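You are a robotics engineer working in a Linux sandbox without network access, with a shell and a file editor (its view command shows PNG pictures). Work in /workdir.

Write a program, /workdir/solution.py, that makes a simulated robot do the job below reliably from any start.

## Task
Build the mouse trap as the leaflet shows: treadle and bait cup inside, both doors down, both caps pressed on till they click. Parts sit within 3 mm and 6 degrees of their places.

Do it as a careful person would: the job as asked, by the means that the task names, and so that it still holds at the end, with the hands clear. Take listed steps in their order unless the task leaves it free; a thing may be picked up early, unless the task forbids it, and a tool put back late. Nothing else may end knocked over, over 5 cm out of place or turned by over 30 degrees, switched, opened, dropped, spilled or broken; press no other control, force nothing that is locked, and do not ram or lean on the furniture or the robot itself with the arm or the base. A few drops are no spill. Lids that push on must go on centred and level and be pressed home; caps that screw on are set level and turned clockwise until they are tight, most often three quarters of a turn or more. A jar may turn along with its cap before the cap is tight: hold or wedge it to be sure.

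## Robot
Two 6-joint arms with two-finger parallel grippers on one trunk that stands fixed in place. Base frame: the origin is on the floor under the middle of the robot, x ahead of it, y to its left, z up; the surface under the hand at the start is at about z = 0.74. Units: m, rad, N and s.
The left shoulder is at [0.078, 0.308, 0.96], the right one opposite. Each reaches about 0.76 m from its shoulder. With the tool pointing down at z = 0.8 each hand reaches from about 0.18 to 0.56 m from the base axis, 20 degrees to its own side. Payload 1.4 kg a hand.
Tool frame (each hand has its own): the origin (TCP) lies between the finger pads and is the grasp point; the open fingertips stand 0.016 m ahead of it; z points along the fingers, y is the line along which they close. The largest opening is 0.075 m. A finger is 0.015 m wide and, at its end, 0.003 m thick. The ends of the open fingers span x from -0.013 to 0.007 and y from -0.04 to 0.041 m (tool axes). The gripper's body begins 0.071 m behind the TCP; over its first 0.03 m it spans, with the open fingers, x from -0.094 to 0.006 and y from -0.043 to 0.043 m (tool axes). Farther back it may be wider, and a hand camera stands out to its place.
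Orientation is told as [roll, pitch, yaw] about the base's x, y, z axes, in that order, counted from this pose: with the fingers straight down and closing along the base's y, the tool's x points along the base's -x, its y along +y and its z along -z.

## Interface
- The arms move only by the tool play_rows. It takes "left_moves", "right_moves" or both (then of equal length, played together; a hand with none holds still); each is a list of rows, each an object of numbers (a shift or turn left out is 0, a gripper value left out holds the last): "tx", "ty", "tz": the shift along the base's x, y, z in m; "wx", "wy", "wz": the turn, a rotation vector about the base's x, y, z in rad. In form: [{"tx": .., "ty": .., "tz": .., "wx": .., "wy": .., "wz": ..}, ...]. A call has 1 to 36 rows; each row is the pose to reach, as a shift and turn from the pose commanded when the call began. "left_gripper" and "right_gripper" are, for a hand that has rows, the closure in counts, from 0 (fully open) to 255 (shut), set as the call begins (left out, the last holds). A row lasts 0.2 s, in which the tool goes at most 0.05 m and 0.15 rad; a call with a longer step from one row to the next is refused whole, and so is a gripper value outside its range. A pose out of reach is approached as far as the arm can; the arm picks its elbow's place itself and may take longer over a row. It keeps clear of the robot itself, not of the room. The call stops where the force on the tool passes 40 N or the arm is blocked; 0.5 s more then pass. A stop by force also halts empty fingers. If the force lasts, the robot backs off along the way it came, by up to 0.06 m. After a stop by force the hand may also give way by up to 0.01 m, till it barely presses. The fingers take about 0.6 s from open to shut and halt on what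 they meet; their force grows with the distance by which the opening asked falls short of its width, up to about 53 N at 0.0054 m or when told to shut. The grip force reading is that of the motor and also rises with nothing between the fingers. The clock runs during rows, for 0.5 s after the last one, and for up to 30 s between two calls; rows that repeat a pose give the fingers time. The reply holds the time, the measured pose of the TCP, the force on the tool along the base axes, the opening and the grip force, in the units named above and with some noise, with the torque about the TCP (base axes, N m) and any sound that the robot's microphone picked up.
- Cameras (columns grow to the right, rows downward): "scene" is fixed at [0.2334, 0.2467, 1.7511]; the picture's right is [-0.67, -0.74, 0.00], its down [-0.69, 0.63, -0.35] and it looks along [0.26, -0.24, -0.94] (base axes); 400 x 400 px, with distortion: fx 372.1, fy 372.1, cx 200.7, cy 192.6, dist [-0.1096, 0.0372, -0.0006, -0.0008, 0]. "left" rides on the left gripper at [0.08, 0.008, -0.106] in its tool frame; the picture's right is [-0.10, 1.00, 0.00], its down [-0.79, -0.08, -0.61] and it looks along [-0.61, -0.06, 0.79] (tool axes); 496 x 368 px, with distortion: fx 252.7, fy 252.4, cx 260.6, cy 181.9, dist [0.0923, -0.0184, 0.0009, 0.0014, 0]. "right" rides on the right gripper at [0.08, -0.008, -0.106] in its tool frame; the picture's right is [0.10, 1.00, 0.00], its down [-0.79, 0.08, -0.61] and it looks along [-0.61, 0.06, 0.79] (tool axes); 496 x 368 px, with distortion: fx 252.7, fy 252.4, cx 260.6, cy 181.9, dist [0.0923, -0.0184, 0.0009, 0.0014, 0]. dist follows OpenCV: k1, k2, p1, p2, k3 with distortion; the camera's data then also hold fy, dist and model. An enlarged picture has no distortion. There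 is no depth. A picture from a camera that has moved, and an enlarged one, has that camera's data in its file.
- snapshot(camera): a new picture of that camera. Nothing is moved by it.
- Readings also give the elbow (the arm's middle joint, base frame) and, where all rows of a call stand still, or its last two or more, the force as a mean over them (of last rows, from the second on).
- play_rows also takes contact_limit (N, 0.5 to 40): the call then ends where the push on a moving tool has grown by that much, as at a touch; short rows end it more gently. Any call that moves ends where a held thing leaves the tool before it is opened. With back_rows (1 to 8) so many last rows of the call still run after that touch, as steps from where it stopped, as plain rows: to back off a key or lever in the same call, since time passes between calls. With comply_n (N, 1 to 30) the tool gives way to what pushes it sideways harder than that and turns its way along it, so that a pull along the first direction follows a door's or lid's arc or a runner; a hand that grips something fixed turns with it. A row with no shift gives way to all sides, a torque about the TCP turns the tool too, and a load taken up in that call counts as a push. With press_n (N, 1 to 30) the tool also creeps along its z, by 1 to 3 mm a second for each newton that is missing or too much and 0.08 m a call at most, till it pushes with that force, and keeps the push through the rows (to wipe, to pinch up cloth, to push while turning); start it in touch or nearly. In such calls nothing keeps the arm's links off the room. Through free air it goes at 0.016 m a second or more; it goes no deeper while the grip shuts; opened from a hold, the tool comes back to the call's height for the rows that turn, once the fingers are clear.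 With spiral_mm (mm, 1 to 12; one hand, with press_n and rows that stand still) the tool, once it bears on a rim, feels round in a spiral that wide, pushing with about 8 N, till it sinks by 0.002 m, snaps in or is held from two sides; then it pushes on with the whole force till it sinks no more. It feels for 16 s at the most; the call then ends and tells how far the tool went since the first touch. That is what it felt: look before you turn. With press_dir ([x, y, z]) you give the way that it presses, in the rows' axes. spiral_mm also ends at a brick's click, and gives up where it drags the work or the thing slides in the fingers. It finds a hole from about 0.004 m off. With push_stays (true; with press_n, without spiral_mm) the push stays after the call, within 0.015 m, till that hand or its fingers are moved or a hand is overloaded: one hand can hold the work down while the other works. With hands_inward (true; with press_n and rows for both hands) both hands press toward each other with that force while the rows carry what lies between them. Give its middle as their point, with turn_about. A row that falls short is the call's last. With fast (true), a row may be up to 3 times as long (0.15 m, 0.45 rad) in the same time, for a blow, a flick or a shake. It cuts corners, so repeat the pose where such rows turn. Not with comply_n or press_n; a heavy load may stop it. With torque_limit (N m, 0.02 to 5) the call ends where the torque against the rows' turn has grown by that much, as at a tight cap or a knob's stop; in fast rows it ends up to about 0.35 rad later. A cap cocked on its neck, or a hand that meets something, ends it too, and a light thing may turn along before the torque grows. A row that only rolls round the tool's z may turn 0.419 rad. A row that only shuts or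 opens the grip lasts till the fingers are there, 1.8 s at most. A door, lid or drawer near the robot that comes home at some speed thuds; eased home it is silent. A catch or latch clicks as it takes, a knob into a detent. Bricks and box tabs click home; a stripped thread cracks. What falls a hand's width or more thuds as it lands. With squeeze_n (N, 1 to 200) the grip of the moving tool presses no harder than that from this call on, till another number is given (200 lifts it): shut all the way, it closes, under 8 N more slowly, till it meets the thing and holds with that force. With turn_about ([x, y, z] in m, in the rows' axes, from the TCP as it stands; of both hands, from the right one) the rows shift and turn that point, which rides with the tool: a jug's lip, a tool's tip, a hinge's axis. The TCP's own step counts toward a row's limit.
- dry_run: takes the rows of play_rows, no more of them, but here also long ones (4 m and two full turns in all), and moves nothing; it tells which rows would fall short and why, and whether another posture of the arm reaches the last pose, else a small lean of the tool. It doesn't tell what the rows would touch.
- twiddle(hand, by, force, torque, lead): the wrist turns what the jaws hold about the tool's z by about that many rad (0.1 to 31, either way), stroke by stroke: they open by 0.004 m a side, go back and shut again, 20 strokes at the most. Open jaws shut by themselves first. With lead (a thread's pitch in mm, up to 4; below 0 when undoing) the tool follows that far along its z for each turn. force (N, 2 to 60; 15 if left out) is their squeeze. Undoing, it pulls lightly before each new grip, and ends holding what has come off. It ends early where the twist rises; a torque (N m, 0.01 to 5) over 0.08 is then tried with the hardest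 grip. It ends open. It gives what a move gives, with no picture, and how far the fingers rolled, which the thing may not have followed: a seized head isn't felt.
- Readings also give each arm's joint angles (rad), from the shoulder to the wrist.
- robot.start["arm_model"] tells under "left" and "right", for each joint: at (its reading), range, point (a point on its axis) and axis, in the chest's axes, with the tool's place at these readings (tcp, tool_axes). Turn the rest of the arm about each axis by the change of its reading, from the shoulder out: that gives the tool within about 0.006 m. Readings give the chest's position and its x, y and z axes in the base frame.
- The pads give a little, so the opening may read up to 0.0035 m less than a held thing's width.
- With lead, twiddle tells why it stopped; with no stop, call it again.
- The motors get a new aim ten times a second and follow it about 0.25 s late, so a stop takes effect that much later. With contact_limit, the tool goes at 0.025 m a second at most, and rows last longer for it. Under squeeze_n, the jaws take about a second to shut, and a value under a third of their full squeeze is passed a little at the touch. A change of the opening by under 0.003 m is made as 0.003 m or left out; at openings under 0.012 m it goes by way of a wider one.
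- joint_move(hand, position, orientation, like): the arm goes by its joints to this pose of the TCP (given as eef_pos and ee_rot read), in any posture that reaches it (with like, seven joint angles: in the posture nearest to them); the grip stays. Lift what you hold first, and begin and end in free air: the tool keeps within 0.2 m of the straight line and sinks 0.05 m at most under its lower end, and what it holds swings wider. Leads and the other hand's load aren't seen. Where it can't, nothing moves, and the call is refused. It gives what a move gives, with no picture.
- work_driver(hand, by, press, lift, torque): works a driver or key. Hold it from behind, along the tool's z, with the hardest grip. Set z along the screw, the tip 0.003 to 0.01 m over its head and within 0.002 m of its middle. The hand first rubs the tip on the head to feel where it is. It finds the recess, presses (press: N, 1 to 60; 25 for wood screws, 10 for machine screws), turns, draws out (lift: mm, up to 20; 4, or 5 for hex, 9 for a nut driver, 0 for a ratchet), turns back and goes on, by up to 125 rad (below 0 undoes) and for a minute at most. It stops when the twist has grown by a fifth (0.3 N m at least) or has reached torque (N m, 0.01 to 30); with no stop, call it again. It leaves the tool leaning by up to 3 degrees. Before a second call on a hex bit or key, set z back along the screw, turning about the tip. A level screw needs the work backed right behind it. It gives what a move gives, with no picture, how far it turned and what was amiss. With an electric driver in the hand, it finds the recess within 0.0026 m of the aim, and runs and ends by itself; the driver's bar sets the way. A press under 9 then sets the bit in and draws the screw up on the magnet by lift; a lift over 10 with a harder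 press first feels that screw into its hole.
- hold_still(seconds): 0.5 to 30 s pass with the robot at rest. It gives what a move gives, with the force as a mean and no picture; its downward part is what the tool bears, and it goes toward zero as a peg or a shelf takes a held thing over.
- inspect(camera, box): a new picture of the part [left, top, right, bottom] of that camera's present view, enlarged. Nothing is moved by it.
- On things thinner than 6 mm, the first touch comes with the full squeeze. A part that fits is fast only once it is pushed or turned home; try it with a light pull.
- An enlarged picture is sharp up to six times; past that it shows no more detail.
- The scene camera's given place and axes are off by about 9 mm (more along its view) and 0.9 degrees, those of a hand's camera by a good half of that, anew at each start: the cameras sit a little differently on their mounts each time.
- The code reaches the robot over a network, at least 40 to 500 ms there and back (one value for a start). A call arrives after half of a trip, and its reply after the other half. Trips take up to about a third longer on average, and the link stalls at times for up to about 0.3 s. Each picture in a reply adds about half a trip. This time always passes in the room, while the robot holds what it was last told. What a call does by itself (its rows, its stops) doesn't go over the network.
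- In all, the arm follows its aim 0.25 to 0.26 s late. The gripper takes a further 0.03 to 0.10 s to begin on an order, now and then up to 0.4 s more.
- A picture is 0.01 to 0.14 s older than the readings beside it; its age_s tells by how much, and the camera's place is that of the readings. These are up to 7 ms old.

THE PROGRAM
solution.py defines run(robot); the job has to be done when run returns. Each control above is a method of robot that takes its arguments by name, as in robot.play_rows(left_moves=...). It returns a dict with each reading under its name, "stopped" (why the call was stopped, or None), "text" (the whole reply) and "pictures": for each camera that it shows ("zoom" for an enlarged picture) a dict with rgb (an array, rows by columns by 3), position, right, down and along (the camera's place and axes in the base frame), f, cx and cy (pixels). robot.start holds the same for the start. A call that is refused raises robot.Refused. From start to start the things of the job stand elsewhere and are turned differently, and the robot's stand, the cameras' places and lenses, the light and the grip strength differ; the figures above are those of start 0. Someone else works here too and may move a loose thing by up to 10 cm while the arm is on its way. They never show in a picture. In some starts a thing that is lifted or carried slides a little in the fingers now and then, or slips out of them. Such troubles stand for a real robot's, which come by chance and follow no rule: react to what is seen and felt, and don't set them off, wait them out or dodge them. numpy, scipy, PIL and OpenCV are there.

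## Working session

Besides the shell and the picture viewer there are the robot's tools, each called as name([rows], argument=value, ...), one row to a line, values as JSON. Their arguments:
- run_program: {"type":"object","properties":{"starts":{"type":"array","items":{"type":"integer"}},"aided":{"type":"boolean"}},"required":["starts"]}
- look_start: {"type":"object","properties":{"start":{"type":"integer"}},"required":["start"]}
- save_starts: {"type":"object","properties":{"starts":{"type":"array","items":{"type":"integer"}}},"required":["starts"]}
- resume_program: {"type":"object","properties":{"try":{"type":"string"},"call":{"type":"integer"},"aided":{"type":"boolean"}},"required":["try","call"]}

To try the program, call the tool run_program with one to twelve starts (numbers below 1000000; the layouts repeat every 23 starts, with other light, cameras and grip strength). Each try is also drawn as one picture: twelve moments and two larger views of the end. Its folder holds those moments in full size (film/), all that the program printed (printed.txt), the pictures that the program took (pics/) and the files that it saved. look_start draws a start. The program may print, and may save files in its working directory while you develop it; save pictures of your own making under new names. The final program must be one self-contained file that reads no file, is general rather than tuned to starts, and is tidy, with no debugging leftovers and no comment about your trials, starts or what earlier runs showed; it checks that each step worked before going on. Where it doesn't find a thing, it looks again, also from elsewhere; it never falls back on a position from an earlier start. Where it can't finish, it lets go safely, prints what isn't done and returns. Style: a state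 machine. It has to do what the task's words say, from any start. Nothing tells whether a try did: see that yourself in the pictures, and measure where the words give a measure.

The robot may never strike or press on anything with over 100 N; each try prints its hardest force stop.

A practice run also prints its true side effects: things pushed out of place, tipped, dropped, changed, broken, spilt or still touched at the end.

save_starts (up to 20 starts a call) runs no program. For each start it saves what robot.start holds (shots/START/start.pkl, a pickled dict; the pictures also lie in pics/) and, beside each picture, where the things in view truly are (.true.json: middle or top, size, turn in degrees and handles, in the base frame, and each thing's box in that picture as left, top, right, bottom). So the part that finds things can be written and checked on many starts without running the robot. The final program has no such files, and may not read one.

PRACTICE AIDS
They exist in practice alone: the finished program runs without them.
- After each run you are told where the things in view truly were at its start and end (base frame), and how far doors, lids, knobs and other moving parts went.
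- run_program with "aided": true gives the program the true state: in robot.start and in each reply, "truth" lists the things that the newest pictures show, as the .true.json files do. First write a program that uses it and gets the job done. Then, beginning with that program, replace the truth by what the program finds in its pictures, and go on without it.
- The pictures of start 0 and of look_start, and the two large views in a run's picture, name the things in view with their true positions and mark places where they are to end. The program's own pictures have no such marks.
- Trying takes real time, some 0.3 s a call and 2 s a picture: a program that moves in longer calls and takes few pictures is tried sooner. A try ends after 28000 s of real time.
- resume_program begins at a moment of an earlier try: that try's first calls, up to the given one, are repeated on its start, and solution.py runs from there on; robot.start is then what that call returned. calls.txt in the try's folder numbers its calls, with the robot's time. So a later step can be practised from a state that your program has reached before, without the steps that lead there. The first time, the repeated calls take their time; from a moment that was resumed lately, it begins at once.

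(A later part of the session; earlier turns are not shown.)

```bash
cd /workdir && cat src/c_vis.py src/d_rig.py
```

```text
# ---------------------------------------------------------------- measuring in pictures

def sample(image, uv):
    return cv2.remap(image, uv[..., 0].astype(np.float32), uv[..., 1].astype(np.float32), cv2.INTER_LINEAR,
                     borderMode=cv2.BORDER_REPLICATE)


class View:
    """A picture without distortion. T is the camera's pose as the robot reports it."""

    def __init__(self, picture):
        self.rgb, self.f = picture["rgb"], picture["f"]
        self.centre = np.array([picture["cx"], picture["cy"]]) - 0.5
        self.size = np.array(self.rgb.shape[1::-1])
        if "dist" in picture:
            K = np.array([[self.f, 0, self.centre[0]], [0, self.f, self.centre[1]], [0, 0, 1]])
            lens = K.copy()
            lens[1, 1] = picture["fy"]
            self.rgb = cv2.undistort(self.rgb, lens, np.array(picture["dist"], float), None, K)
        u, _, vt = np.linalg.svd(np.array([picture["right"], picture["down"], picture["along"]]).T)
        self.T = pose(u @ vt, picture["position"])
        self.tone = np.sqrt(self.rgb.astype(np.float32) + 6)
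        self.blind = np.zeros(self.rgb.shape[:2], np.uint8)
        self.cache = {}

    def pixels(self, points):
        return self.centre + self.f * points[..., :2] / np.maximum(points[..., 2:], 1e-3)

    def rays(self, uv):
        uv = np.asarray(uv, float)
        return np.concatenate([(uv - self.centre) / self.f, np.ones(uv.shape[:-1] + (1,))], -1)

    def shows(self, uv, margin=0):
        return (uv >= margin).all(-1) & (uv <= self.size - 1 - margin).all(-1)

    def tints(self, blur):
        """Redness, blueness and lightness of each pixel."""
        if ("tints", blur) not in self.cache:
            light = np.log(cv2.GaussianBlur(self.rgb.astype(np.float32), (0, 0), blur) + 8)
            self.cache["tints", blur] = cv2.transform(light, np.array([[3, -3, 0], [0, -3, 3], [1, 1, 1]]) / 3)
        return self.cache["tints", blur]

    def smooth(self, blur):
        if blur not in self.cache:
            self.cache[blur] = cv2.GaussianBlur(self.tone, (0, 0), blur)
        return self.cache[blur]

    def field(self, blur):
        """Edge direction, as a doubled angle, times a strength that saturates."""
        if ("field", blur) not in self.cache:
            gx, gy = (cv2.Sobel(self.smooth(1.0), -1, 1 - k, k) / 8 for k in (0, 1))
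            xx, yy, xy = (gx * gx).sum(2), (gy * gy).sum(2), (gx * gy).sum(2)
            F = np.dstack([xx - yy, 2 * xy]) / (xx + yy + 0.03)[..., None]
            self.cache["field", blur] = cv2.GaussianBlur(F, (0, 0), blur) * max(1.0, blur / 1.5)
        return self.cache["field", blur]


def outline(view, shape, T, screens=()):
    """The visible edge points of a shape at pose T in the camera's frame.

    screens lists (shape, pose, grow) of what may hide it. Returns each point's index, place in the shape,
    pixel, normal in the picture and the colour cue that holds across it.
    """
    eye = inv(T)[:3, 3]
    P, facing, rim, side = shape.contour(eye)
    C = apply(T, P)
    uv = view.pixels(C)
    i = np.flatnonzero(facing & (C[:, 2] > 0.02) & view.shows(uv, 3))
    i = i[view.blind[uv[i, 1].astype(int), uv[i, 0].astype(int)] == 0]
    sharp = P + shape.radius * (shape.n1 + shape.n2)
    if shape.opaque:
        i = i[~shape.hides(eye, sharp[i] + 0.5 * MM * unit(eye - sharp[i]), -0.1 * MM)]
    for other, at, grow in screens:
        back, rays = inv(at), unit(C[i])
        near = np.linalg.norm(np.cross(rays, apply(at, other.middle)), axis=1) < other.size / 2 + grow
        near[near] = other.hides(back[:3, 3], apply(back, C[i[near]] - (0.5 * MM + 2 * grow) * rays[near]), grow)
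        i = i[~near]
    along = view.pixels(C[i] + 1e-4 * shape.tangent[i] @ T[:3, :3].T) - uv[i]
    long = np.linalg.norm(along, axis=1) > 0.25e-4 * view.f / C[i, 2]
    i, along = i[long], unit(along[long])
    normal = np.c_[along[:, 1], -along[:, 0]]
    outward = view.pixels(C[i] + 1e-4 * side[i] @ T[:3, :3].T) - uv[i]
    normal *= np.where((outward * normal).sum(1) < 0, -1, 1)[:, None]
    cue = shape.cues[i] * rim[i, None]
    if shape.one_colour and shape.opaque:
        beside = sharp[i] + 0.7 * MM * side[i]
        cue[shape.hides(eye, beside + 0.3 * unit(beside - eye))] = 0
    return i, P[i], uv[i], normal, cue


def crossings(view, uv, normal, cue, width):
    """The four strongest edges that cross each normal near its point: offsets in pixels and strengths."""
    blur = 0.7 if width < 2 else 1.2 if width < 5 else 2.0
    step = max(0.5, blur / 2)
    count = int((2.5 * width + 1) / step) + 2
    s = step * np.arange(-count, count + 1)
    line, along = uv[:, None] + s[:, None] * normal[:, None], np.c_[-normal[:, 1], normal[:, 0]][:, None]
    a, b, c = (sample(view.smooth(blur), line + k * 1.5 * blur * along) for k in (-1, 0, 1))
    profile = (a + b + c) / 3
    slope = np.linalg.norm(profile[:, 2:] - profile[:, :-2], axis=2) / (2 * step)
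    before, mid, after = slope[:, :-2], slope[:, 1:-1], slope[:, 2:]
    askew = np.linalg.norm(c - a, axis=2)[:, 2:-2] / (3 * blur)
    level = mid * max(blur, 1.0)
    power = level ** 2 / (level ** 2 + 0.15 ** 2) * (1 + 0.1 * np.minimum(level, 2)) / 1.2
    power *= (mid > before) & (mid >= after) & (askew < 0.6 * mid)
    change = np.log(profile[:, :-4] / profile[:, 4:])
    power *= np.clip(1 + 6 * (change * cue[:, None]).sum(2) / (np.linalg.norm(change, axis=2) + 0.01), 0.2, 1)
    offset = s[2:-2] + step * np.clip(0.5 * (before - after) / np.minimum(before - 2 * mid + after, -1e-6), -0.5, 0.5)
    best = np.argsort(-power, axis=1)[:, :4]
    return np.take_along_axis(offset, best, 1), np.take_along_axis(power, best, 1)


def slopes(view, T, P, normal):
    """How each point moves along its normal with a small motion of the shape in its own frame."""
    C = apply(T, P)
    g = np.c_[normal, -(normal * C[:, :2]).sum(1) / C[:, 2]] * (view.f / C[:, 2:]) @ T[:3, :3]
    return np.c_[g, np.cross(P, g)]


class Match:
    """A fitted pose, its information matrix, the share of edge points that agree, and their number."""

    def __init__(self, T, information, quality, count):
        self.T, self.information, self.quality, self.count = T, information, quality, count


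def fit(views, shape, T, prior, screens=(), widths=(4, 2.5, 1.5, 1), mean=None):
    """Moves pose T till the shape's edges lie on those of the pictures, held to mean by the prior."""
    mean = T if mean is None else mean
    for width in widths:
        found = []
        for view in views:
            i, P, uv, normal, cue = outline(view, shape, T, screens)
            if len(i):
                offset, power = crossings(view, uv, normal, cue, width)
                found.append((view, P, normal, (uv * normal).sum(1)[:, None] + offset, power, shape.weight[i]))
        if not found:
            return Match(T, prior, 0.0, 0)
        for _ in range(5):
            H, b, agree, count = prior.copy(), -prior @ log6(inv(mean) @ T), 0.0, 0.0
            for view, P, normal, goal, power, weight in found:
                error = goal - (view.pixels(apply(T, P)) * normal).sum(1)[:, None]
                like = power * np.exp(-0.5 * (error / width) ** 2)
                share = like / (like.sum(1, keepdims=True) + 0.15) * weight[:, None] / (2 * width ** 2)
                J = slopes(view, T, P, normal)
                H += J.T @ (J * share.sum(1)[:, None])
                b += J.T @ (share * error).sum(1)
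                agree += weight @ (power * np.exp(-0.5 * (error / 1.2) ** 2)).max(1)
                count += weight.sum()
            T = T @ exp6(np.linalg.solve(H, b))
    return Match(T, H, agree / count, count)


def window(image, low, high):
    """The part of an image between two pixels, black beyond its border."""
    M = np.array([[1, 0, -low[0]], [0, 1, -low[1]]], float)
    return cv2.warpAffine(image, M, (int(high[0] - low[0]), int(high[1] - low[1])), flags=cv2.INTER_NEAREST)


def slide(view, shape, T, reach, screens=(), blur=2.0):
    """The best shift of a shape in the picture within reach pixels, and how well the edges agree there."""
    i, _, uv, n, _ = outline(view, shape, T, screens)
    if len(i) < 8:
        return np.zeros(2), 0.0
    reach, p = int(reach), np.rint(uv).astype(int)
    low, high, weight = p.min(0), p.max(0) + 1, shape.weight[i] / shape.weight[i].sum()
    kernel = np.zeros((high[1] - low[1], high[0] - low[0], 2), np.float32)
    np.add.at(kernel, (p[:, 1] - low[1], p[:, 0] - low[0]),
              np.c_[n[:, 0] ** 2 - n[:, 1] ** 2, 2 * n[:, 0] * n[:, 1]] * weight[:, None])
    score = cv2.matchTemplate(window(view.field(blur), low - reach, high + reach), kernel, cv2.TM_CCORR)
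    _, best, _, at = cv2.minMaxLoc(score)
    return np.array(at, float) - reach, best


def swung(view, shape, T, offset):
    """Pose T swung about the camera so that the shape moves by offset in the picture."""
    uv = np.clip(view.pixels(apply(T, shape.points.mean(0))), 0, view.size)
    return exp6(np.r_[0, 0, 0, np.cross(unit(view.rays(uv)), unit(view.rays(uv + offset)))]) @ T


def glided(view, shape, T, offset, normal):
    """Pose T moved in the plane with that normal so that the shape moves by offset in the picture."""
    middle = apply(T, shape.points.mean(0))
    ray = view.rays(view.pixels(middle) + offset)
    return shift(*(ray * (normal @ middle) / (normal @ ray) - middle)) @ T



def stitched(whole, tiles, scale=2.4):
    """One sharp view made of enlarged tiles, each brought to the exposure of the whole picture."""
    coarse = View(whole)
    big = dict(tiles[0], f=scale * coarse.f, cx=scale * whole["cx"] + 50, cy=scale * whole["cy"] + 50)
    size = tuple(int(scale * n) + 100 for n in coarse.size)

    def spread(rgb, f, cx, cy):
        k = big["f"] / f
        M = np.array([[k, 0, big["cx"] - 0.5 - k * (cx - 0.5)], [0, k, big["cy"] - 0.5 - k * (cy - 0.5)]])
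        return cv2.warpAffine(rgb.astype(np.float32), M, size)

    ground = spread(coarse.rgb, coarse.f, whole["cx"], whole["cy"])
    total, weight = 1e-3 * ground, np.full(ground.shape[:2], 1e-3, np.float32)
    for tile in tiles:
        lens = tile["f"], tile["cx"], tile["cy"]
        fade = np.outer(*(np.minimum(np.arange(n), np.arange(n)[::-1]) for n in tile["rgb"].shape[:2]))
        rgb, fade = spread(tile["rgb"], *lens), spread(fade, *lens)
        a, b = (image[::4, ::4][fade[::4, ::4] > 0] for image in (ground, rgb))
        both = (np.minimum(a, b).min(1) > 20) & (np.maximum(a, b).max(1) < 240)
        if both.any():
            total += fade[..., None] * cv2.transform(rgb, np.diag(np.median(a[both] / b[both], axis=0)))
            weight += fade
    view = View(dict(big, rgb=np.clip(total / weight[..., None], 0, 255).astype(np.uint8)))
    view.blind[weight < 1] = 1
    return view


def silhouette(view, solids, T, low=(0, 0), size=None):
    """Mask of solids, given by their corners, at pose T in the camera's frame, in a window that begins at low."""
    mask = np.zeros((view.size if size is None else size)[::-1], np.uint8)
    for corners in solids:
        C = apply(T, corners)
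        if C[:, 2].max() > 0.01:
            uv = np.clip(view.pixels(C) - low, -2e4, 2e4)
            cv2.fillConvexPoly(mask, cv2.convexHull(np.rint(8 * uv).astype(np.int32)), 1, 8, 3)
    return mask

# ---------------------------------------------------------------- calibration

def camera_mount(name):
    s = SIDE[name]
    u, _, vt = np.linalg.svd([[-0.0975 * s, -0.787, -0.6092], [0.9952, -0.0771 * s, -0.0596 * s], [0, -0.6121, 0.7908]])
    return pose(u @ vt, (0.08, 0.008 * s, -0.106))


class Calibration:
    """A Kalman filter over each arm's joint offsets, sag and camera mount, the scene camera and the board."""
    ARM, SCENE, BOARD = {"left": 0, "right": 18}, slice(36, 42), slice(42, 48)
    PLAY = np.array([2.5, 1.5, 1.5, 2.0, 2.0, 2.0]) * 1e-3

    def __init__(self, scene):
        arm = np.r_[[0.04] * 6, 0, 0.002, 0.003, 0.006, 0.015, 0, 4 * MM, 4 * MM, 6 * MM, [0.5 * DEG] * 3]
        self.P = np.diag(np.r_[arm, arm, 7 * MM, 7 * MM, 12 * MM, [0.8 * DEG] * 3, np.zeros(6)] ** 2)
        self.x = np.zeros(48)
        self.x[[7, 8, 9, 10]] = self.x[[25, 26, 27, 28]] = 0.001, 0.003, 0.008, 0.025
        self.given = {"scene": scene, "board": np.eye(4), **{name: camera_mount(name) for name in SIDE}}

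    def offsets(self, name):
        return self.x[self.ARM[name]:][:6]

    def error(self, name, q):
        return self.offsets(name) + self.x[self.ARM[name]:][6:12] * gravity_load(name, q)

    def mount(self, name):
        return self.given[name] @ exp6(self.x[self.ARM[name]:][12:18])

    def scene(self):
        return self.given["scene"] @ exp6(self.x[self.SCENE])

    def board(self):
        return self.given["board"] @ exp6(self.x[self.BOARD])

    def set_board(self, T, doubt):
        self.given["board"] = T
        self.x[self.BOARD] = self.P[self.BOARD] = self.P[:, self.BOARD] = 0
        self.loosen_board(doubt)

    def loosen_board(self, doubt):
        self.P[self.BOARD, self.BOARD] += np.diag(np.array([1, 1, 0, 0, 0, 8]) * doubt) ** 2

    def expect(self, measure, name=None):
        """A pose that follows from the state, how it changes with the state, and its covariance."""
        T, J = measure(), np.zeros((6, 48))
        for k in np.flatnonzero(np.diag(self.P)):
            self.x[k] += 1e-6
            D = inv(T) @ measure()
            self.x[k] -= 1e-6
            J[:, k] = D[[0, 1, 2, 2, 0, 1], [3, 3, 3, 1, 2, 0]] / 1e-6
        S = J @ self.P @ J.T + np.linalg.inv(belief(0.15, 0.05))
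        if name:
            play = J[:, self.ARM[name]:][:, :6] * self.PLAY
            S += play @ play.T
        return T, J, S

    def absorb(self, expected, match):
        """Takes in a fit that was made with the expected pose and covariance as its prior."""
        T, J, S = expected
        gain = self.P @ J.T @ np.linalg.inv(S)
        self.x += gain @ log6(inv(T) @ match.T)
        self.P -= gain @ (S - np.linalg.inv(match.information)) @ gain.T
        self.P = (self.P + self.P.T) / 2


# ---------------------------------------------------------------- one arm

OPEN = 0.075
PAD = shift(-1.5 * MM, 0, 8 * MM)
REST = np.array([0, -0.5, 2.1, 1.25, np.pi / 2, 0])


def in_fingers(hold, mm, degrees):
    """Prior for a held thing: the pads fix it, but for a shift in their plane and a turn in it."""
    to_pad = carried(inv(PAD) @ hold)
    return to_pad.T @ belief((mm, 0.3, mm), (1.5, degrees, 1.5)) @ to_pad


class Trouble(Exception):
    """Something keeps the present step from going on."""


class Hand:
    """An arm with its gripper and camera.

    q and aim are the joint angles as read and as commanded, and lag is how far the one trails the other. load is
    the thing in the fingers, hold its pose in the tool frame, and held the mean and prior for measuring that pose.
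    """

    def __init__(self, robot, name, calibration):
        self.robot, self.name, self.calibration = robot, name, calibration
        self.lens = View(robot.start["pictures"][name])
        self.read(robot.start)
        self.aim, self.lag = self.q.copy(), np.zeros(6)
        self.load = self.hold = self.held = None

    def read(self, reply):
        self.q = np.delete(reply[self.name + "_joint angles"], 2)
        self.width = reply[self.name + "_width"]
        self.text = reply.get("text", "")

    def joints(self):
        return self.q + self.calibration.error(self.name, self.q)

    def tool(self):
        return forward(self.name, self.joints())

    def mount(self):
        return self.calibration.mount(self.name)

    def camera(self):
        return self.tool() @ self.mount()

    def command(self, q):
        """What to command for the joints to come to stand at q."""
        return q - self.calibration.error(self.name, q - self.calibration.error(self.name, q)) + self.lag

    def allows(self, q):
        return within_limits(q, 0.1, 0.75) & within_limits(q - self.calibration.offsets(self.name), 0.1, 0.6)

    def strain(self, T):
        """How awkward tool poses are for this arm; infinite where it cannot take them."""
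        q = inverse(self.name, T)
        cost = ((np.maximum(1.3 - q[..., 2], 0) / 0.55) ** 2 + 0.5 * (q[..., 3] / 1.45) ** 8
                + 0.5 * (q[..., 4] - np.pi / 2) ** 2 + 0.7 * (q[..., 5] / 1.95) ** 6)
        return np.where(self.allows(q), cost, np.inf)

    def play(self, aims, **options):
        """Commands the joint angles one row after the other; tells whether all rows were played."""
        for k in range(0, len(aims), 36):
            start, rows = forward(self.name, self.aim), []
            for T in forward(self.name, np.array(aims[k:k + 36])):
                step = np.r_[T[:3, 3] - start[:3, 3], Rotation.from_matrix(T[:3, :3] @ start[:3, :3].T).as_rotvec()]
                rows.append(dict(zip(("tx", "ty", "tz", "wx", "wy", "wz"), step.tolist())))
            reply = self.robot.play_rows(**{self.name + "_moves": rows}, **options)
            self.read(reply)
            self.aim = self.q.copy() if reply["stopped"] else np.array(aims[k:k + 36][-1])
            if reply["stopped"]:
                return False
        return True

    def steps(self, aims, stride, start=None):
        """The way through these commanded joint angles, cut into rows that go no farther than stride."""
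        if not np.isfinite(aims).all():
            raise Trouble("a pose is out of reach")
        rows = [self.aim if start is None else start]
        for aim in aims:
            way = forward(self.name, np.linspace(rows[-1], aim, 7))
            longest = max(max(d / stride, a / min(0.12, 5 * stride)) for d, a in map(gap, way, way[1:]))
            rows += list(np.linspace(rows[-1], aim, int(6 * longest) + 2)[1:])
        return rows[1:]

    def follow(self, way, stride, onward=(), **options):
        """Goes along a way of joint angles at that stride, then briskly along the onward ones."""
        rows = self.steps([self.command(q) for q in way], stride)
        return self.play(rows + self.steps([self.command(q) for q in onward], 0.02, rows[-1]), **options)

    def travel(self, way, stride, onward=()):
        if not self.follow(way, stride, onward):
            raise Trouble("the arm was stopped")

    def line(self, T):
        """Joint angles along the straight way from the present tool pose to T."""
        start = self.tool()
        shares = np.linspace(0, 1, int(gap(start, T)[0] / (10 * MM)) + 2)[1:]
        return [inverse(self.name, blend(start, T, share)) for share in shares]

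    def settle(self, T, via=()):
        """Comes to T from a little above, each joint always from the same side, so that friction acts alike."""
        q = inverse(self.name, T)
        up = 3 * (q - inverse(self.name, shift(z=-5 * MM) @ T))
        back, aim = np.where(np.abs(up) > 0.016, up, np.where(up < -0.003, -0.016, 0.016)), self.command(q)
        rows = self.steps([self.command(one) for one in via] + [aim + back], 0.015)
        if not self.play(rows + [aim + back * k / 3 for k in (3, 2, 1, 0)]):
            raise Trouble("the arm was stopped")
        self.lag = self.aim - self.q

    def lower(self, T, limit):
        """Goes straight to T, but not against more than limit newtons; tells whether it got down there."""
        free = self.follow(self.line(T), 0.005, contact_limit=limit)
        height = self.tool()[2, 3] - T[2, 3]
        if free and height > 1.2 * MM:
            self.push(min(height, 4 * MM), limit)
        return self.tool()[2, 3] - T[2, 3] < 3 * MM

    def push(self, depth, limit):
        """Commands the tool that much farther down."""
        lower = inverse(self.name, shift(z=-depth) @ forward(self.name, self.aim))
        return self.play(self.steps([lower], 0.002), contact_limit=limit)

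    def relax(self):
        """Takes back the part of the command that only presses on something."""
        self.play(self.steps([self.q + self.lag / 2], 0.003))

    def grip(self, width, squeeze=200):
        counts = round(255 * (1 - np.clip(width, 0, OPEN) / OPEN))
        self.play([self.aim] * 7, squeeze_n=squeeze, **{self.name + "_gripper": counts})

    def take(self, thing, hold):
        self.load, self.hold, self.held = thing, hold, (hold, in_fingers(hold, 1.2, 2.5))
        thing.stand, thing.quality = None, 0.0

    def picture(self, points=None, margin=0):
        """A picture that frames these world points with a margin in pixels, or else the whole view."""
        size = self.lens.size
        middle, span = size / 2, size
        if points is not None:
            uv = np.clip(self.lens.pixels(apply(inv(self.camera()), points)), 0, size)
            span = size * np.clip(((np.ptp(uv, axis=0) + 2 * margin) / size).max(), 0.42, 1)
            middle = np.clip((uv.min(0) + uv.max(0)) / 2, span / 2, size - span / 2)
        box = np.r_[middle - span / 2, middle + span / 2].round().astype(int).tolist()
        return View(self.robot.inspect(camera=self.name, box=box)["pictures"]["zoom"])
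```

```bash
cd /workdir && cat src/e_kinds.py src/f_find.py src/g_world.py
```

```text
# ---------------------------------------------------------------- the things of the job

LEANS = (-36, -15, 0, 12, 24, 36, 46, 54, 62)


class Grip:
    """A way to hold a spot of that width. G is the tool's pose in the thing's frame; cost tells how awkward it is.

    after is the grip that it becomes when the closing fingers turn the thing into line with them.
    """

    def __init__(self, G, width, cost=0.0, after=None):
        self.G, self.width, self.cost, self.after = G, width, cost, after or self


def grips(point, yaws, width, cost=0.0, leans=LEANS):
    """Grips from above. point is (x, y, height of the fingertips); lengths in mm, angles in degrees."""
    found = []
    for yaw in yaws:
        for lean in leans:
            G = tool_pose(np.array(point) * MM, yaw * DEG, lean * DEG) @ inv(PAD)
            tips = apply(G, gripper_shape(0).corners[0])[:, 2].min()
            found.append(Grip(shift(z=point[2] * MM - tips) @ G, width * MM, cost + ((lean - 8) / 40) ** 2))
    return found


def skewed(straight, tilts=(), twists=(), follows=True):
    """These grips and, for more reach, the same tilted sideways or twisted about the upright by so many degrees."""
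    found = list(straight)
    for grip in straight:
        frame = flat(*(grip.G @ PAD)[:3, 3], np.arctan2(-grip.G[0, 1], grip.G[1, 1]))
        for axis, angle in [(0, tilt) for tilt in tilts] + [(2, twist) for twist in twists]:
            found += [Grip(frame @ turn(axis, sign * angle * DEG) @ inv(frame) @ grip.G, grip.width,
                           grip.cost + 0.8 + angle / 30, grip if follows or axis else None) for sign in (-1, 1)]
    return found


@lru_cache(maxsize=None)
def snug(shape, grip):
    """The least opening at which the gripper comes straight up off a thing that it holds by this grip."""
    for opening in np.arange(grip.width + 2 * MM, OPEN, 3 * MM):
        if all(apart(gripper_shape(opening), shift(z=dz) @ grip.G, shape, np.eye(4), 0) for dz in (0, 0.007, 0.016)):
            return opening - 2 * MM
    return np.inf


class Look:
    """Redness, blueness and lightness against the table's, their spread, and the solids that have this colour.

    A highlight takes the colour up to the share gloss of the way to white.
    """

    def __init__(self, colour, spread, gloss=0.0, solids=slice(None)):
        self.colour, self.spread, self.gloss, self.solids = np.float32(colour), np.float32(spread), gloss, solids


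class Kind:
    """A sort of thing. It is the same folds times in a turn, and its origin rests that many mm above the table."""

    def __init__(self, name, shape, count=0, folds=1, look=None, holds=(), rest=0.0, squeeze=200, berth=4.0):
        self.name, self.shape, self.count, self.folds, self.look, self.grips = name, shape, count, folds, look, holds
        self.rest, self.squeeze, self.berth = TABLE_Z + rest * MM, squeeze, berth * MM
        self.turns, self.round = turn(2, np.arange(folds) * 2 * np.pi / folds), folds > 2
        self.patch = shape.corners[look.solids] if look else None


FRAME = Kind("robot's frame", frame_shape())
RACK = Kind("door rack", rack_shape())
LEAFLET = Kind("leaflet", leaflet_shape(), 1, 1, Look((-0.2, 0.22, 0.6), (0.06, 0.1, 0.25), 0, slice(1)), berth=15)
BOARD = Kind("board", board_shape(), 1, 1, Look((-0.08, -0.03, 0.44), (0.06, 0.09, 0.15), 0.5, slice(1)),
             [grip for y in (-POST_Y, POST_Y) for grip in grips((0, y, 42), range(0, 360, 30), 6, 0, (5, 30, 50))],
             rest=BOARD_TOP, berth=2.5)
DOOR = Kind("door", door_shape(), 2, 2, Look((0.72, 0.1, -0.15), (0.2, 0.2, 0.35), 0.4, slice(1, 2)),
            grips((0, 0, 86), [90], 12.2) + grips((0, 0, 86), [0], 39.2, 0.2), rest=6)
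GUIDE = Kind("guide", guide_shape(), 2, 2, Look((-0.8, -0.13, -0.5), (0.13, 0.15, 0.3), 0.8),
             skewed(grips((0, 0, 57), [90], 16) + grips((0, -22, 57), [90], 16, 0.5, LEANS[-3:]), [12], [25, 40]))
TREADLE = Kind("treadle", treadle_shape(), 1, 1, Look((-0.09, -0.7, 0.3), (0.1, 0.22, 0.3), 0.4, slice(2)),
               skewed(grips((1.5, 0, 10), [0, 180], 3.6) + grips((1.5, 0, 17), [0, 180], 3.6, 0.3, LEANS[-3:]), [], [25])
               + grips((1.5, 0, 10), [90, 270], 20.5, 0.3) + grips((1.5, 0, 17), [90, 270], 20.5, 0.6, LEANS[-3:]))
CUP = Kind("cup", cup_shape(), 1, 24, Look((-0.5, 0.7, -0.4), (0.16, 0.18, 0.35), 0.4),
           grips((0, 0, 10), [0], 24), squeeze=20)
TUNNEL = Kind("tunnel", tunnel_shape(), 1, 2, Look((-0.19, 0.19, 0.04), (0.07, 0.08, 0.2), 0.3),
              skewed([grip for x in (-52, -35, -18, 18, 35) for grip in grips((x, 0, 36), [0], 56, (x / 60) ** 2)], [9, 17]))
HANDLE = Kind("handle", handle_shape(), 1, 2, Look((-0.25, 0.26, 0.25), (0.07, 0.09, 0.25), 1, slice(1)),
              skewed(grips((0, 0, 21), [90], 12.9), [20, 35, 50], [25], follows=False) + grips((0, 0, 13), [0], 47.9, 0.6))
CAP = Kind("cap", cap_shape(), 2, 24, Look((-0.17, 0.19, -0.8), (0.08, 0.1, 0.3), 0.3), grips((0, 0, 2.5), [0], 15))
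PARTS = DOOR, GUIDE, TREADLE, CUP, TUNNEL, HANDLE, CAP


class Seat:
    """A part's place on the board, in mm. The part is lined up gate mm above it, just clear of what it meets."""

    def __init__(self, kind, place, gate):
        self.kind, self.T, self.gate = kind, shift(*np.array(place) * MM), gate * MM


LEAFLET_STEPS = ([Seat(TREADLE, (FORK_X - AXLE_X, 0, 0), 12.5), Seat(CUP, (RING_X, 0, 0), 10.5)]
                 + [Seat(GUIDE, (x, 0, 0), 14.5) for x in (-GUIDE_X, GUIDE_X)]
                 + [Seat(TUNNEL, (0, 0, 0), GUIDE_TOP + 3.5)]
                 + [Seat(DOOR, (x, 0, 0), GUIDE_TOP + 3.5) for x in (-GUIDE_X, GUIDE_X)]
                 + [Seat(HANDLE, (0, 0, TUNNEL_TOP), POST_TOP - TUNNEL_TOP + 3.5)]
                 + [Seat(CAP, (0, y, TUNNEL_TOP + PLATE_TOP), 13.5) for y in (-POST_Y, POST_Y)])


class Thing:
    """A thing at world pose T. stand is the rack that holds it, and quality tells how well it last fitted."""

    def __init__(self, kind, T):
        self.kind, self.shape, self.T, self.stand, self.quality = kind, kind.shape, T, None, 0.0


# ---------------------------------------------------------------- finding things

WOOD_SPREAD, WHITE = np.float32([0.06, 0.065, 0.28]), np.float32([-0.24, 0.27, 0.75])


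def commonest_brown(colours):
    colours = colours[::len(colours) // 4000 + 1]
    trials = colours[::len(colours) // 80 + 1]
    alike = np.linalg.norm((trials[:, None] - colours) / WOOD_SPREAD, axis=2) < 1.2
    best = np.argmax(alike.sum(1) * np.clip(trials[:, 0] / 0.15, 0.05, 1))
    return np.median(colours[np.linalg.norm((colours - trials[best]) / WOOD_SPREAD, axis=1) < 2], axis=0)


class Table:
    """The rectangle round all of the table top that was seen. Its own x points away from the robot."""

    def __init__(self):
        self.start_anew()

    def start_anew(self):
        self.cells = np.zeros((0, 2), np.float32)

    def take_in(self, view, camera):
        x, y = np.mgrid[0:1.2:0.005, -1:1:0.005]
        points = apply(inv(camera), np.dstack([x, y, np.full(x.shape, TABLE_Z)]))
        uv = view.pixels(points)
        colours, seen = sample(view.tints(1.0), uv), view.shows(uv) & (points[..., 2] > 0)
        wood = commonest_brown(colours[seen & (x > 0.25) & (np.hypot(x, y) < 0.8)])
        top = np.uint8(seen & (np.linalg.norm((colours - wood) / WOOD_SPREAD, axis=2) < 2.8))
        top = cv2.morphologyEx(top, cv2.MORPH_OPEN, np.ones((7, 7)))
        _, labels, stats, _ = cv2.connectedComponentsWithStats(cv2.dilate(top, np.ones((9, 9))))
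        self.include(np.dstack([x, y])[(labels == 1 + np.argmax(stats[1:, 4])) & (top > 0)])

    def include(self, cells):
        self.cells = cv2.convexHull(np.float32(np.vstack([self.cells, cells])))[:, 0]
        yaws = np.arange(-90, 90) * DEG
        spans = np.ptp(self.cells @ [np.cos(yaws), np.sin(yaws)], axis=0)
        self.T = turn(2, yaws[np.argmin(spans * np.roll(spans, 90) + 0.01 * spans)])
        self.low, self.high = (self.cells @ self.T[:2, :2]).min(0), (self.cells @ self.T[:2, :2]).max(0)

    def inside(self, points):
        """How far points lie within the front edge, and within the other three, where walls stand."""
        u, v = np.moveaxis(points[..., :2] @ self.T[:2, :2], -1, 0)
        return u - self.low[0], np.minimum(self.high[0] - u, np.minimum(v - self.low[1], self.high[1] - v))


def on_table(T, mm, degrees, slack=1.5):
    """Prior for a thing at world pose T that may be elsewhere on the table, but hardly above it or tilted."""
    upright = carried(pose(T[:3, :3]))
    return upright.T @ belief((mm, mm, slack), (0.4 * slack, 0.4 * slack, degrees)) @ upright


class Sight:
    """A view of the table from a camera whose pose is known, to be searched for things."""

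    def __init__(self, view, camera, table, known=()):
        self.view, self.camera, self.back, self.table = view, camera, inv(camera), table
        self.covered, self.screens, self.maps = view.blind.copy(), [], {}
        for thing in known:
            self.cover(thing.shape, thing.T)
        uv = np.dstack(np.meshgrid(*(np.arange(0, n, 4) for n in view.size)))
        ground = self.ground(uv, TABLE_Z)
        top = (np.minimum(*table.inside(ground)) > 0) & (self.covered[::4, ::4] == 0)
        self.wood = commonest_brown(view.tints(1.0)[::4, ::4][top]) if top.sum() > 50 else None
        self.scale = view.f / np.median(apply(self.back, ground[top])[:, 2]) if top.any() else view.f
        over = [np.minimum(*table.inside(self.ground(uv, TABLE_Z + z))) > -0.02 for z in (0, 0.09)]
        self.over = cv2.resize(np.uint8(over[0] | over[1]), view.size.tolist(), interpolation=cv2.INTER_NEAREST)

    def ground(self, uv, z):
        """Where the rays of these pixels come down to height z."""
        rays = self.view.rays(uv) @ self.camera[:3, :3].T
        return self.camera[:3, 3] + rays * (z - self.camera[2, 3]) / np.minimum(rays[..., 2:], -1e-3)

    def cover(self, shape, T):
        self.covered |= cv2.dilate(silhouette(self.view, shape.corners, self.back @ T), np.ones((3, 3)))
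        self.screens.append((shape, self.back @ T, 0.5 * MM))

    def evidence(self, kind, gloss):
        """For each pixel: near 1 for the kind's colour, near -1 for the table's, 0 where something covers it."""
        if (kind, gloss) not in self.maps:
            colours = self.view.tints(round(2.5 * MM * self.scale) + 1 if kind is TUNNEL else 1.0) - self.wood
            off, shine = ((colour - kind.look.colour) / kind.look.spread for colour in (colours, WHITE))
            if gloss:
                off -= np.clip(cv2.transform(off, shine[None]) / (shine @ shine), 0, gloss)[..., None] * shine
            own, wood = (np.exp(-0.5 * cv2.transform(d * d, np.ones((1, 3)))) for d in (off, colours / WOOD_SPREAD))
            self.maps[kind, gloss] = (own - wood - 0.004) / (own + wood + 0.012) * (kind is LEAFLET or self.over)
        return self.maps[kind, gloss] * (1 - self.covered)

    def shade(self, kind, T, evidence, reach):
        """Slides the kind's coloured patch over the evidence; returns its best score and the pose there."""
        C = apply(self.back @ T, np.vstack(kind.patch))
        uv = self.view.pixels(C)
        if C[:, 2].min() < 0.03 or np.ptp(uv, axis=0).max() > 2 * self.view.size[0]:
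            return 0.0, T
        step = int(np.ptp(uv, axis=0).max() / 60) + 1
        low, size = uv.min(0).astype(int) - 3 * step, (np.ptp(uv, axis=0).astype(int) // step + 7) * step
        reach = (int(reach) // step + 1) * step
        mask, around = (cv2.resize(np.float32(image), None, fx=1 / step, fy=1 / step, interpolation=cv2.INTER_AREA)
                        for image in (silhouette(self.view, kind.patch, self.back @ T, low, size),
                                      window(evidence, low - reach, low + size + reach)))
        rim = cv2.dilate(mask, np.ones((7, 7))) - cv2.dilate(mask, np.ones((3, 3)))
        score = (cv2.matchTemplate(around, mask / (mask.sum() + 1), cv2.TM_CCORR)
                 - cv2.matchTemplate(np.maximum(around, 0), 0.7 * rim / (rim.sum() + 1), cv2.TM_CCORR))
        _, best, _, at = cv2.minMaxLoc(score)
        return best, self.moved(T, apply(self.camera, C.mean(0)), step * np.array(at) - reach)

    def moved(self, T, point, offset):
        """Pose T slid over the table so that a point of it moves by offset in the picture."""
        return shift(*(self.ground(self.view.pixels(apply(self.back, point)) + offset, point[2]) - point)) @ T

    def spots(self, kind, evidence):
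        """Patches of the kind's colour over the table, likeliest first: where they lie and their size in pixels."""
        corners, found = np.vstack(kind.patch), []
        _, _, stats, centres = cv2.connectedComponentsWithStats(cv2.dilate(np.uint8(evidence > 0.4), np.ones((3, 3))))
        for (x, y, w, h, area), centre in zip(stats[1:], centres[1:]):
            if area < 25:
                continue
            place = self.ground(centre, kind.rest + corners[:, 2].mean())
            full = np.sort(np.ptp(corners, axis=0))[1:].prod() * (self.view.f / apply(self.back, place)[2]) ** 2
            if min(self.table.inside(place)) > -0.04 and area > 0.08 * full:
                mass = np.maximum(evidence[y:y + h, x:x + w], 0).sum()
                found.append((min(mass / full, 1) / max(area / full / 3, 1), place, max(w, h)))
        return [spot[1:] for spot in sorted(found, key=lambda spot: -spot[0])[:6]]

    def judge(self, kind, T, evidence):
        """Lays the kind's edges on the picture near pose T; returns how well edges and colour agree, and the pose."""
        view, shape = self.view, kind.shape
        offset, _ = slide(view, shape, self.back @ T, (3 * MM + 0.04 * shape.size) * self.scale + 2, self.screens, 1.5)
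        T = self.moved(T, apply(T, shape.points.mean(0)), offset)
        match = fit([view], shape, self.back @ T, on_table(T, 5, 1 if kind.round else 6), self.screens, (4, 2.5, 1.5))
        T = self.camera @ match.T
        colour = self.shade(kind, T, evidence, 0)[0]
        return (match.quality * min(1, match.count / 12) + 0.5 * colour) * (colour > 0.1), T

    def guesses(self, kind, place, extent, evidence):
        """The poses in which the kind's patch covers a spot best."""
        yaws = [0] if kind.round else np.arange(0, 360 / kind.folds, 10) * DEG
        if kind is LEAFLET:
            yaws = yaw_of(self.table.T) + np.arange(-130, -40, 10) * DEG
        reach, middle = max(extent / 2, 0.3 * kind.shape.size * self.scale), np.vstack(kind.patch).mean(0)
        tried = [self.shade(kind, flat(*place[:2], kind.rest, yaw) @ shift(*-middle[:2]), evidence, reach)
                 for yaw in yaws]
        scores = np.array([score for score, _ in tried])
        peaks = (scores >= np.maximum(np.roll(scores, 1), np.roll(scores, -1))) & (scores > max(0.08, scores.max() / 2))
        return [self.shade(kind, tried[k][1], evidence, reach / 3)[1] for k in np.argsort(-scores) if peaks[k]][:4]

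    def bare(self, thing):
        """Whether the bare table shows where this thing should be."""
        kind = thing.kind
        if self.wood is None:
            return False
        evidence, T = self.evidence(kind, kind.look.gloss), thing.T
        return self.shade(kind, T, evidence, 0)[0] < -0.5 and self.shade(kind, T, evidence, 8 * MM * self.scale)[0] < 0

    def search(self, kind):
        """The pose of the likeliest thing of this kind that is not yet covered, or None."""
        best = 0.76, None
        for gloss in sorted({0, kind.look.gloss}) if self.wood is not None else ():
            evidence = self.evidence(kind, gloss)
            for place, extent in self.spots(kind, evidence):
                judged = [self.judge(kind, T, evidence) for T in self.guesses(kind, place, extent, evidence)]
                best = max([best] + judged, key=lambda one: one[0])
                if best[0] > 1.0:
                    return best[1]
        return best[1]


def blind_arm(view, camera, name, q):
    """Marks where an arm stands in another camera's view."""
    gripper = silhouette(view, gripper_shape(OPEN).corners, inv(camera) @ forward(name, q))
    view.blind |= cv2.dilate(gripper, np.ones((15, 15)))
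    for centre, radius in zip(apply(inv(camera), balls(name, q)), RADII[:ARM_BALLS]):
        if centre[2] > radius:
            size = radius * view.f * np.linalg.norm(centre) / centre[2] ** 2
            cv2.circle(view.blind, np.rint(view.pixels(centre)).astype(int).tolist(), int(size), 1, -1)


# ---------------------------------------------------------------- what stands where

SAFE_Z = TABLE_Z + 0.11
TUCKED = np.array([-0.15, 1.75, 1.2])
BARE_HAND = [(gripper_shape(OPEN), np.eye(4))]


def lowest(shape, T):
    return (shape.hull @ T[2, :3]).min() + T[2, 3]


def arms_apart(name, q, other, other_q):
    distances = np.linalg.norm(balls(name, q)[..., None, :] - balls(other, other_q), axis=-1)
    return (distances - RADII - RADII[:, None]).min() > 0.025


class World:
    """The table and all that is known to stand on it.

    built maps each filled seat to its part's pose on the board, whose shape takes the part in. ghosts are
    sightings that proved false.
    """

    def __init__(self):
        self.table, self.frame, self.board = Table(), Thing(FRAME, np.eye(4)), None
        self.things, self.built, self.ghosts = [self.frame], {}, []

    def of(self, *kinds):
        return [thing for thing in self.things if thing.kind in kinds]

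    def open_seats(self):
        return [seat for seat in LEAFLET_STEPS if seat not in self.built]

    def missing(self):
        """The kinds of the parts that are still needed and not found, once for each part."""
        wanted = [seat.kind for seat in self.open_seats()]
        return [kind for kind in PARTS for _ in range(wanted.count(kind) - len(self.of(kind)))]

    def add(self, kind, T):
        thing = Thing(kind, T)
        self.things.append(thing)
        if kind is DOOR:
            thing.stand = self.add(RACK, T)
        if kind in PARTS:
            self.table.include(T[:2, 3] + 0.08 * unit(T[:2, 3]))
        return thing

    def move(self, thing, T):
        for one in filter(None, (thing, thing.stand)):
            one.T = T

    def forget(self, thing):
        self.things = [one for one in self.things if one not in (thing, thing.stand)]

    def assembly(self, without=None):
        parts = [(seat.kind.shape, T) for seat, T in self.built.items() if seat is not without]
        return joined([(BOARD.shape, np.eye(4))] + parts)

    def build_in(self, thing, seat, local):
        self.forget(thing)
        self.built[seat] = local
        self.board.shape = self.assembly()

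    def in_way(self, name, q, bodies, skip=(), margin=0.0):
        """The things that the arm at q comes too near to. bodies are (shape, pose in the tool frame), gripper first.

        The table and the walls count as the robot's frame, which cannot be moved either.
        """
        tool, centres, radii = forward(name, q), balls(name, q)[:ARM_BALLS], RADII[:ARM_BALLS] + margin
        bodies = [(shape, tool @ at) for shape, at in bodies]
        corners = np.vstack([apply(T, shape.hull) for shape, T in bodies])
        if (corners[:, 2].min() < TABLE_Z + margin or apply(tool, bodies[0][0].corners[-1])[:, 2].min() < TABLE_Z + 0.008
                or self.table.inside(corners)[1].min() < 0.02 + margin or (self.table.inside(centres)[1] < radii).any()):
            return [self.frame]
        return [thing for thing in self.things if thing not in skip and (
            any(not apart(shape, T, thing.shape, thing.T, margin + thing.kind.berth) for shape, T in bodies)
            or thing is not self.frame and (thing.shape.distance(apply(inv(thing.T), centres)) < radii).any())]

    def route(self, hand, goal, other):
        """Joint angles to pass on a clear way from the arm's present ones to the goal, or None."""
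        start, name = hand.joints(), hand.name
        bodies = [(gripper_shape(hand.width), np.eye(4))] + ([(hand.load.shape, hand.hold)] if hand.load else [])
        skip, floor = [hand.load], SAFE_Z + 0.04 if self.missing() else SAFE_Z - 0.025
        ends = [forward(name, q) for q in (start, goal)]
        floor = min([floor] + [lowest(shape, T @ at) - 0.005 for shape, at in bodies for T in ends])

        close = set(self.in_way(name, start, bodies, skip))

        def clear(q):
            T = forward(name, q)
            gone, left = (np.linalg.norm(T[:3, 3] - end[:3, 3]) for end in ends)
            hit = set(self.in_way(name, q, bodies, skip, min(0.016, 0.2 * min(gone, left) - 0.003)))
            return (min(lowest(shape, T @ at) for shape, at in bodies) > floor
                    and arms_apart(name, q, other.name, other.joints()) and not (hit - close if gone < 0.06 else hit))

        for share in (0, 0.1, 0.2, 0.4, 0.7, 1):
            way = np.array([start, start, goal, goal])
            way[1:3, 1:4] += share * (TUCKED - way[1:3, 1:4])
            if all(clear(q) for a, b in zip(way, way[1:])
                   for q in np.linspace(a, b, int((np.abs(b - a) * [2, 2, 2, 1, 1, 0.6]).max() / 0.1) + 2)[1:]):
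                return way[1:] if share else way[3:]
        return None

    def room(self, shape, poses, others):
        """How far a shape at each of these poses stays from the others and from the table's edges, seen from above."""
        cell, corner = 0.004, np.array([-0.1, -1.0])
        cells = np.dstack(np.mgrid[:325, :500]) * cell + corner
        free = np.uint8(np.minimum(*self.table.inside(cells)) > 0.01)
        for other in others:
            for corners in other.shape.corners:
                ij = np.int32(np.rint((apply(other.T, corners)[:, :2] - corner) / cell))
                cv2.fillConvexPoly(free, cv2.convexHull(ij[:, ::-1].copy()), 0)
        distance = cv2.distanceTransform(free, cv2.DIST_L2, 5) * cell
        counts = ((shape.high - shape.low) / 0.02).astype(int) + 2
        foot = np.stack(np.meshgrid(*map(np.linspace, shape.low[:2], shape.high[:2], counts[:2]))).reshape(2, -1)
        ij = np.rint((poses[:, :2, :2] @ foot + poses[:, :2, 3:] - corner[:, None]) / cell).astype(int)
        return distance[ij[:, 0].clip(0, 324), ij[:, 1].clip(0, 499)].min(1)
```

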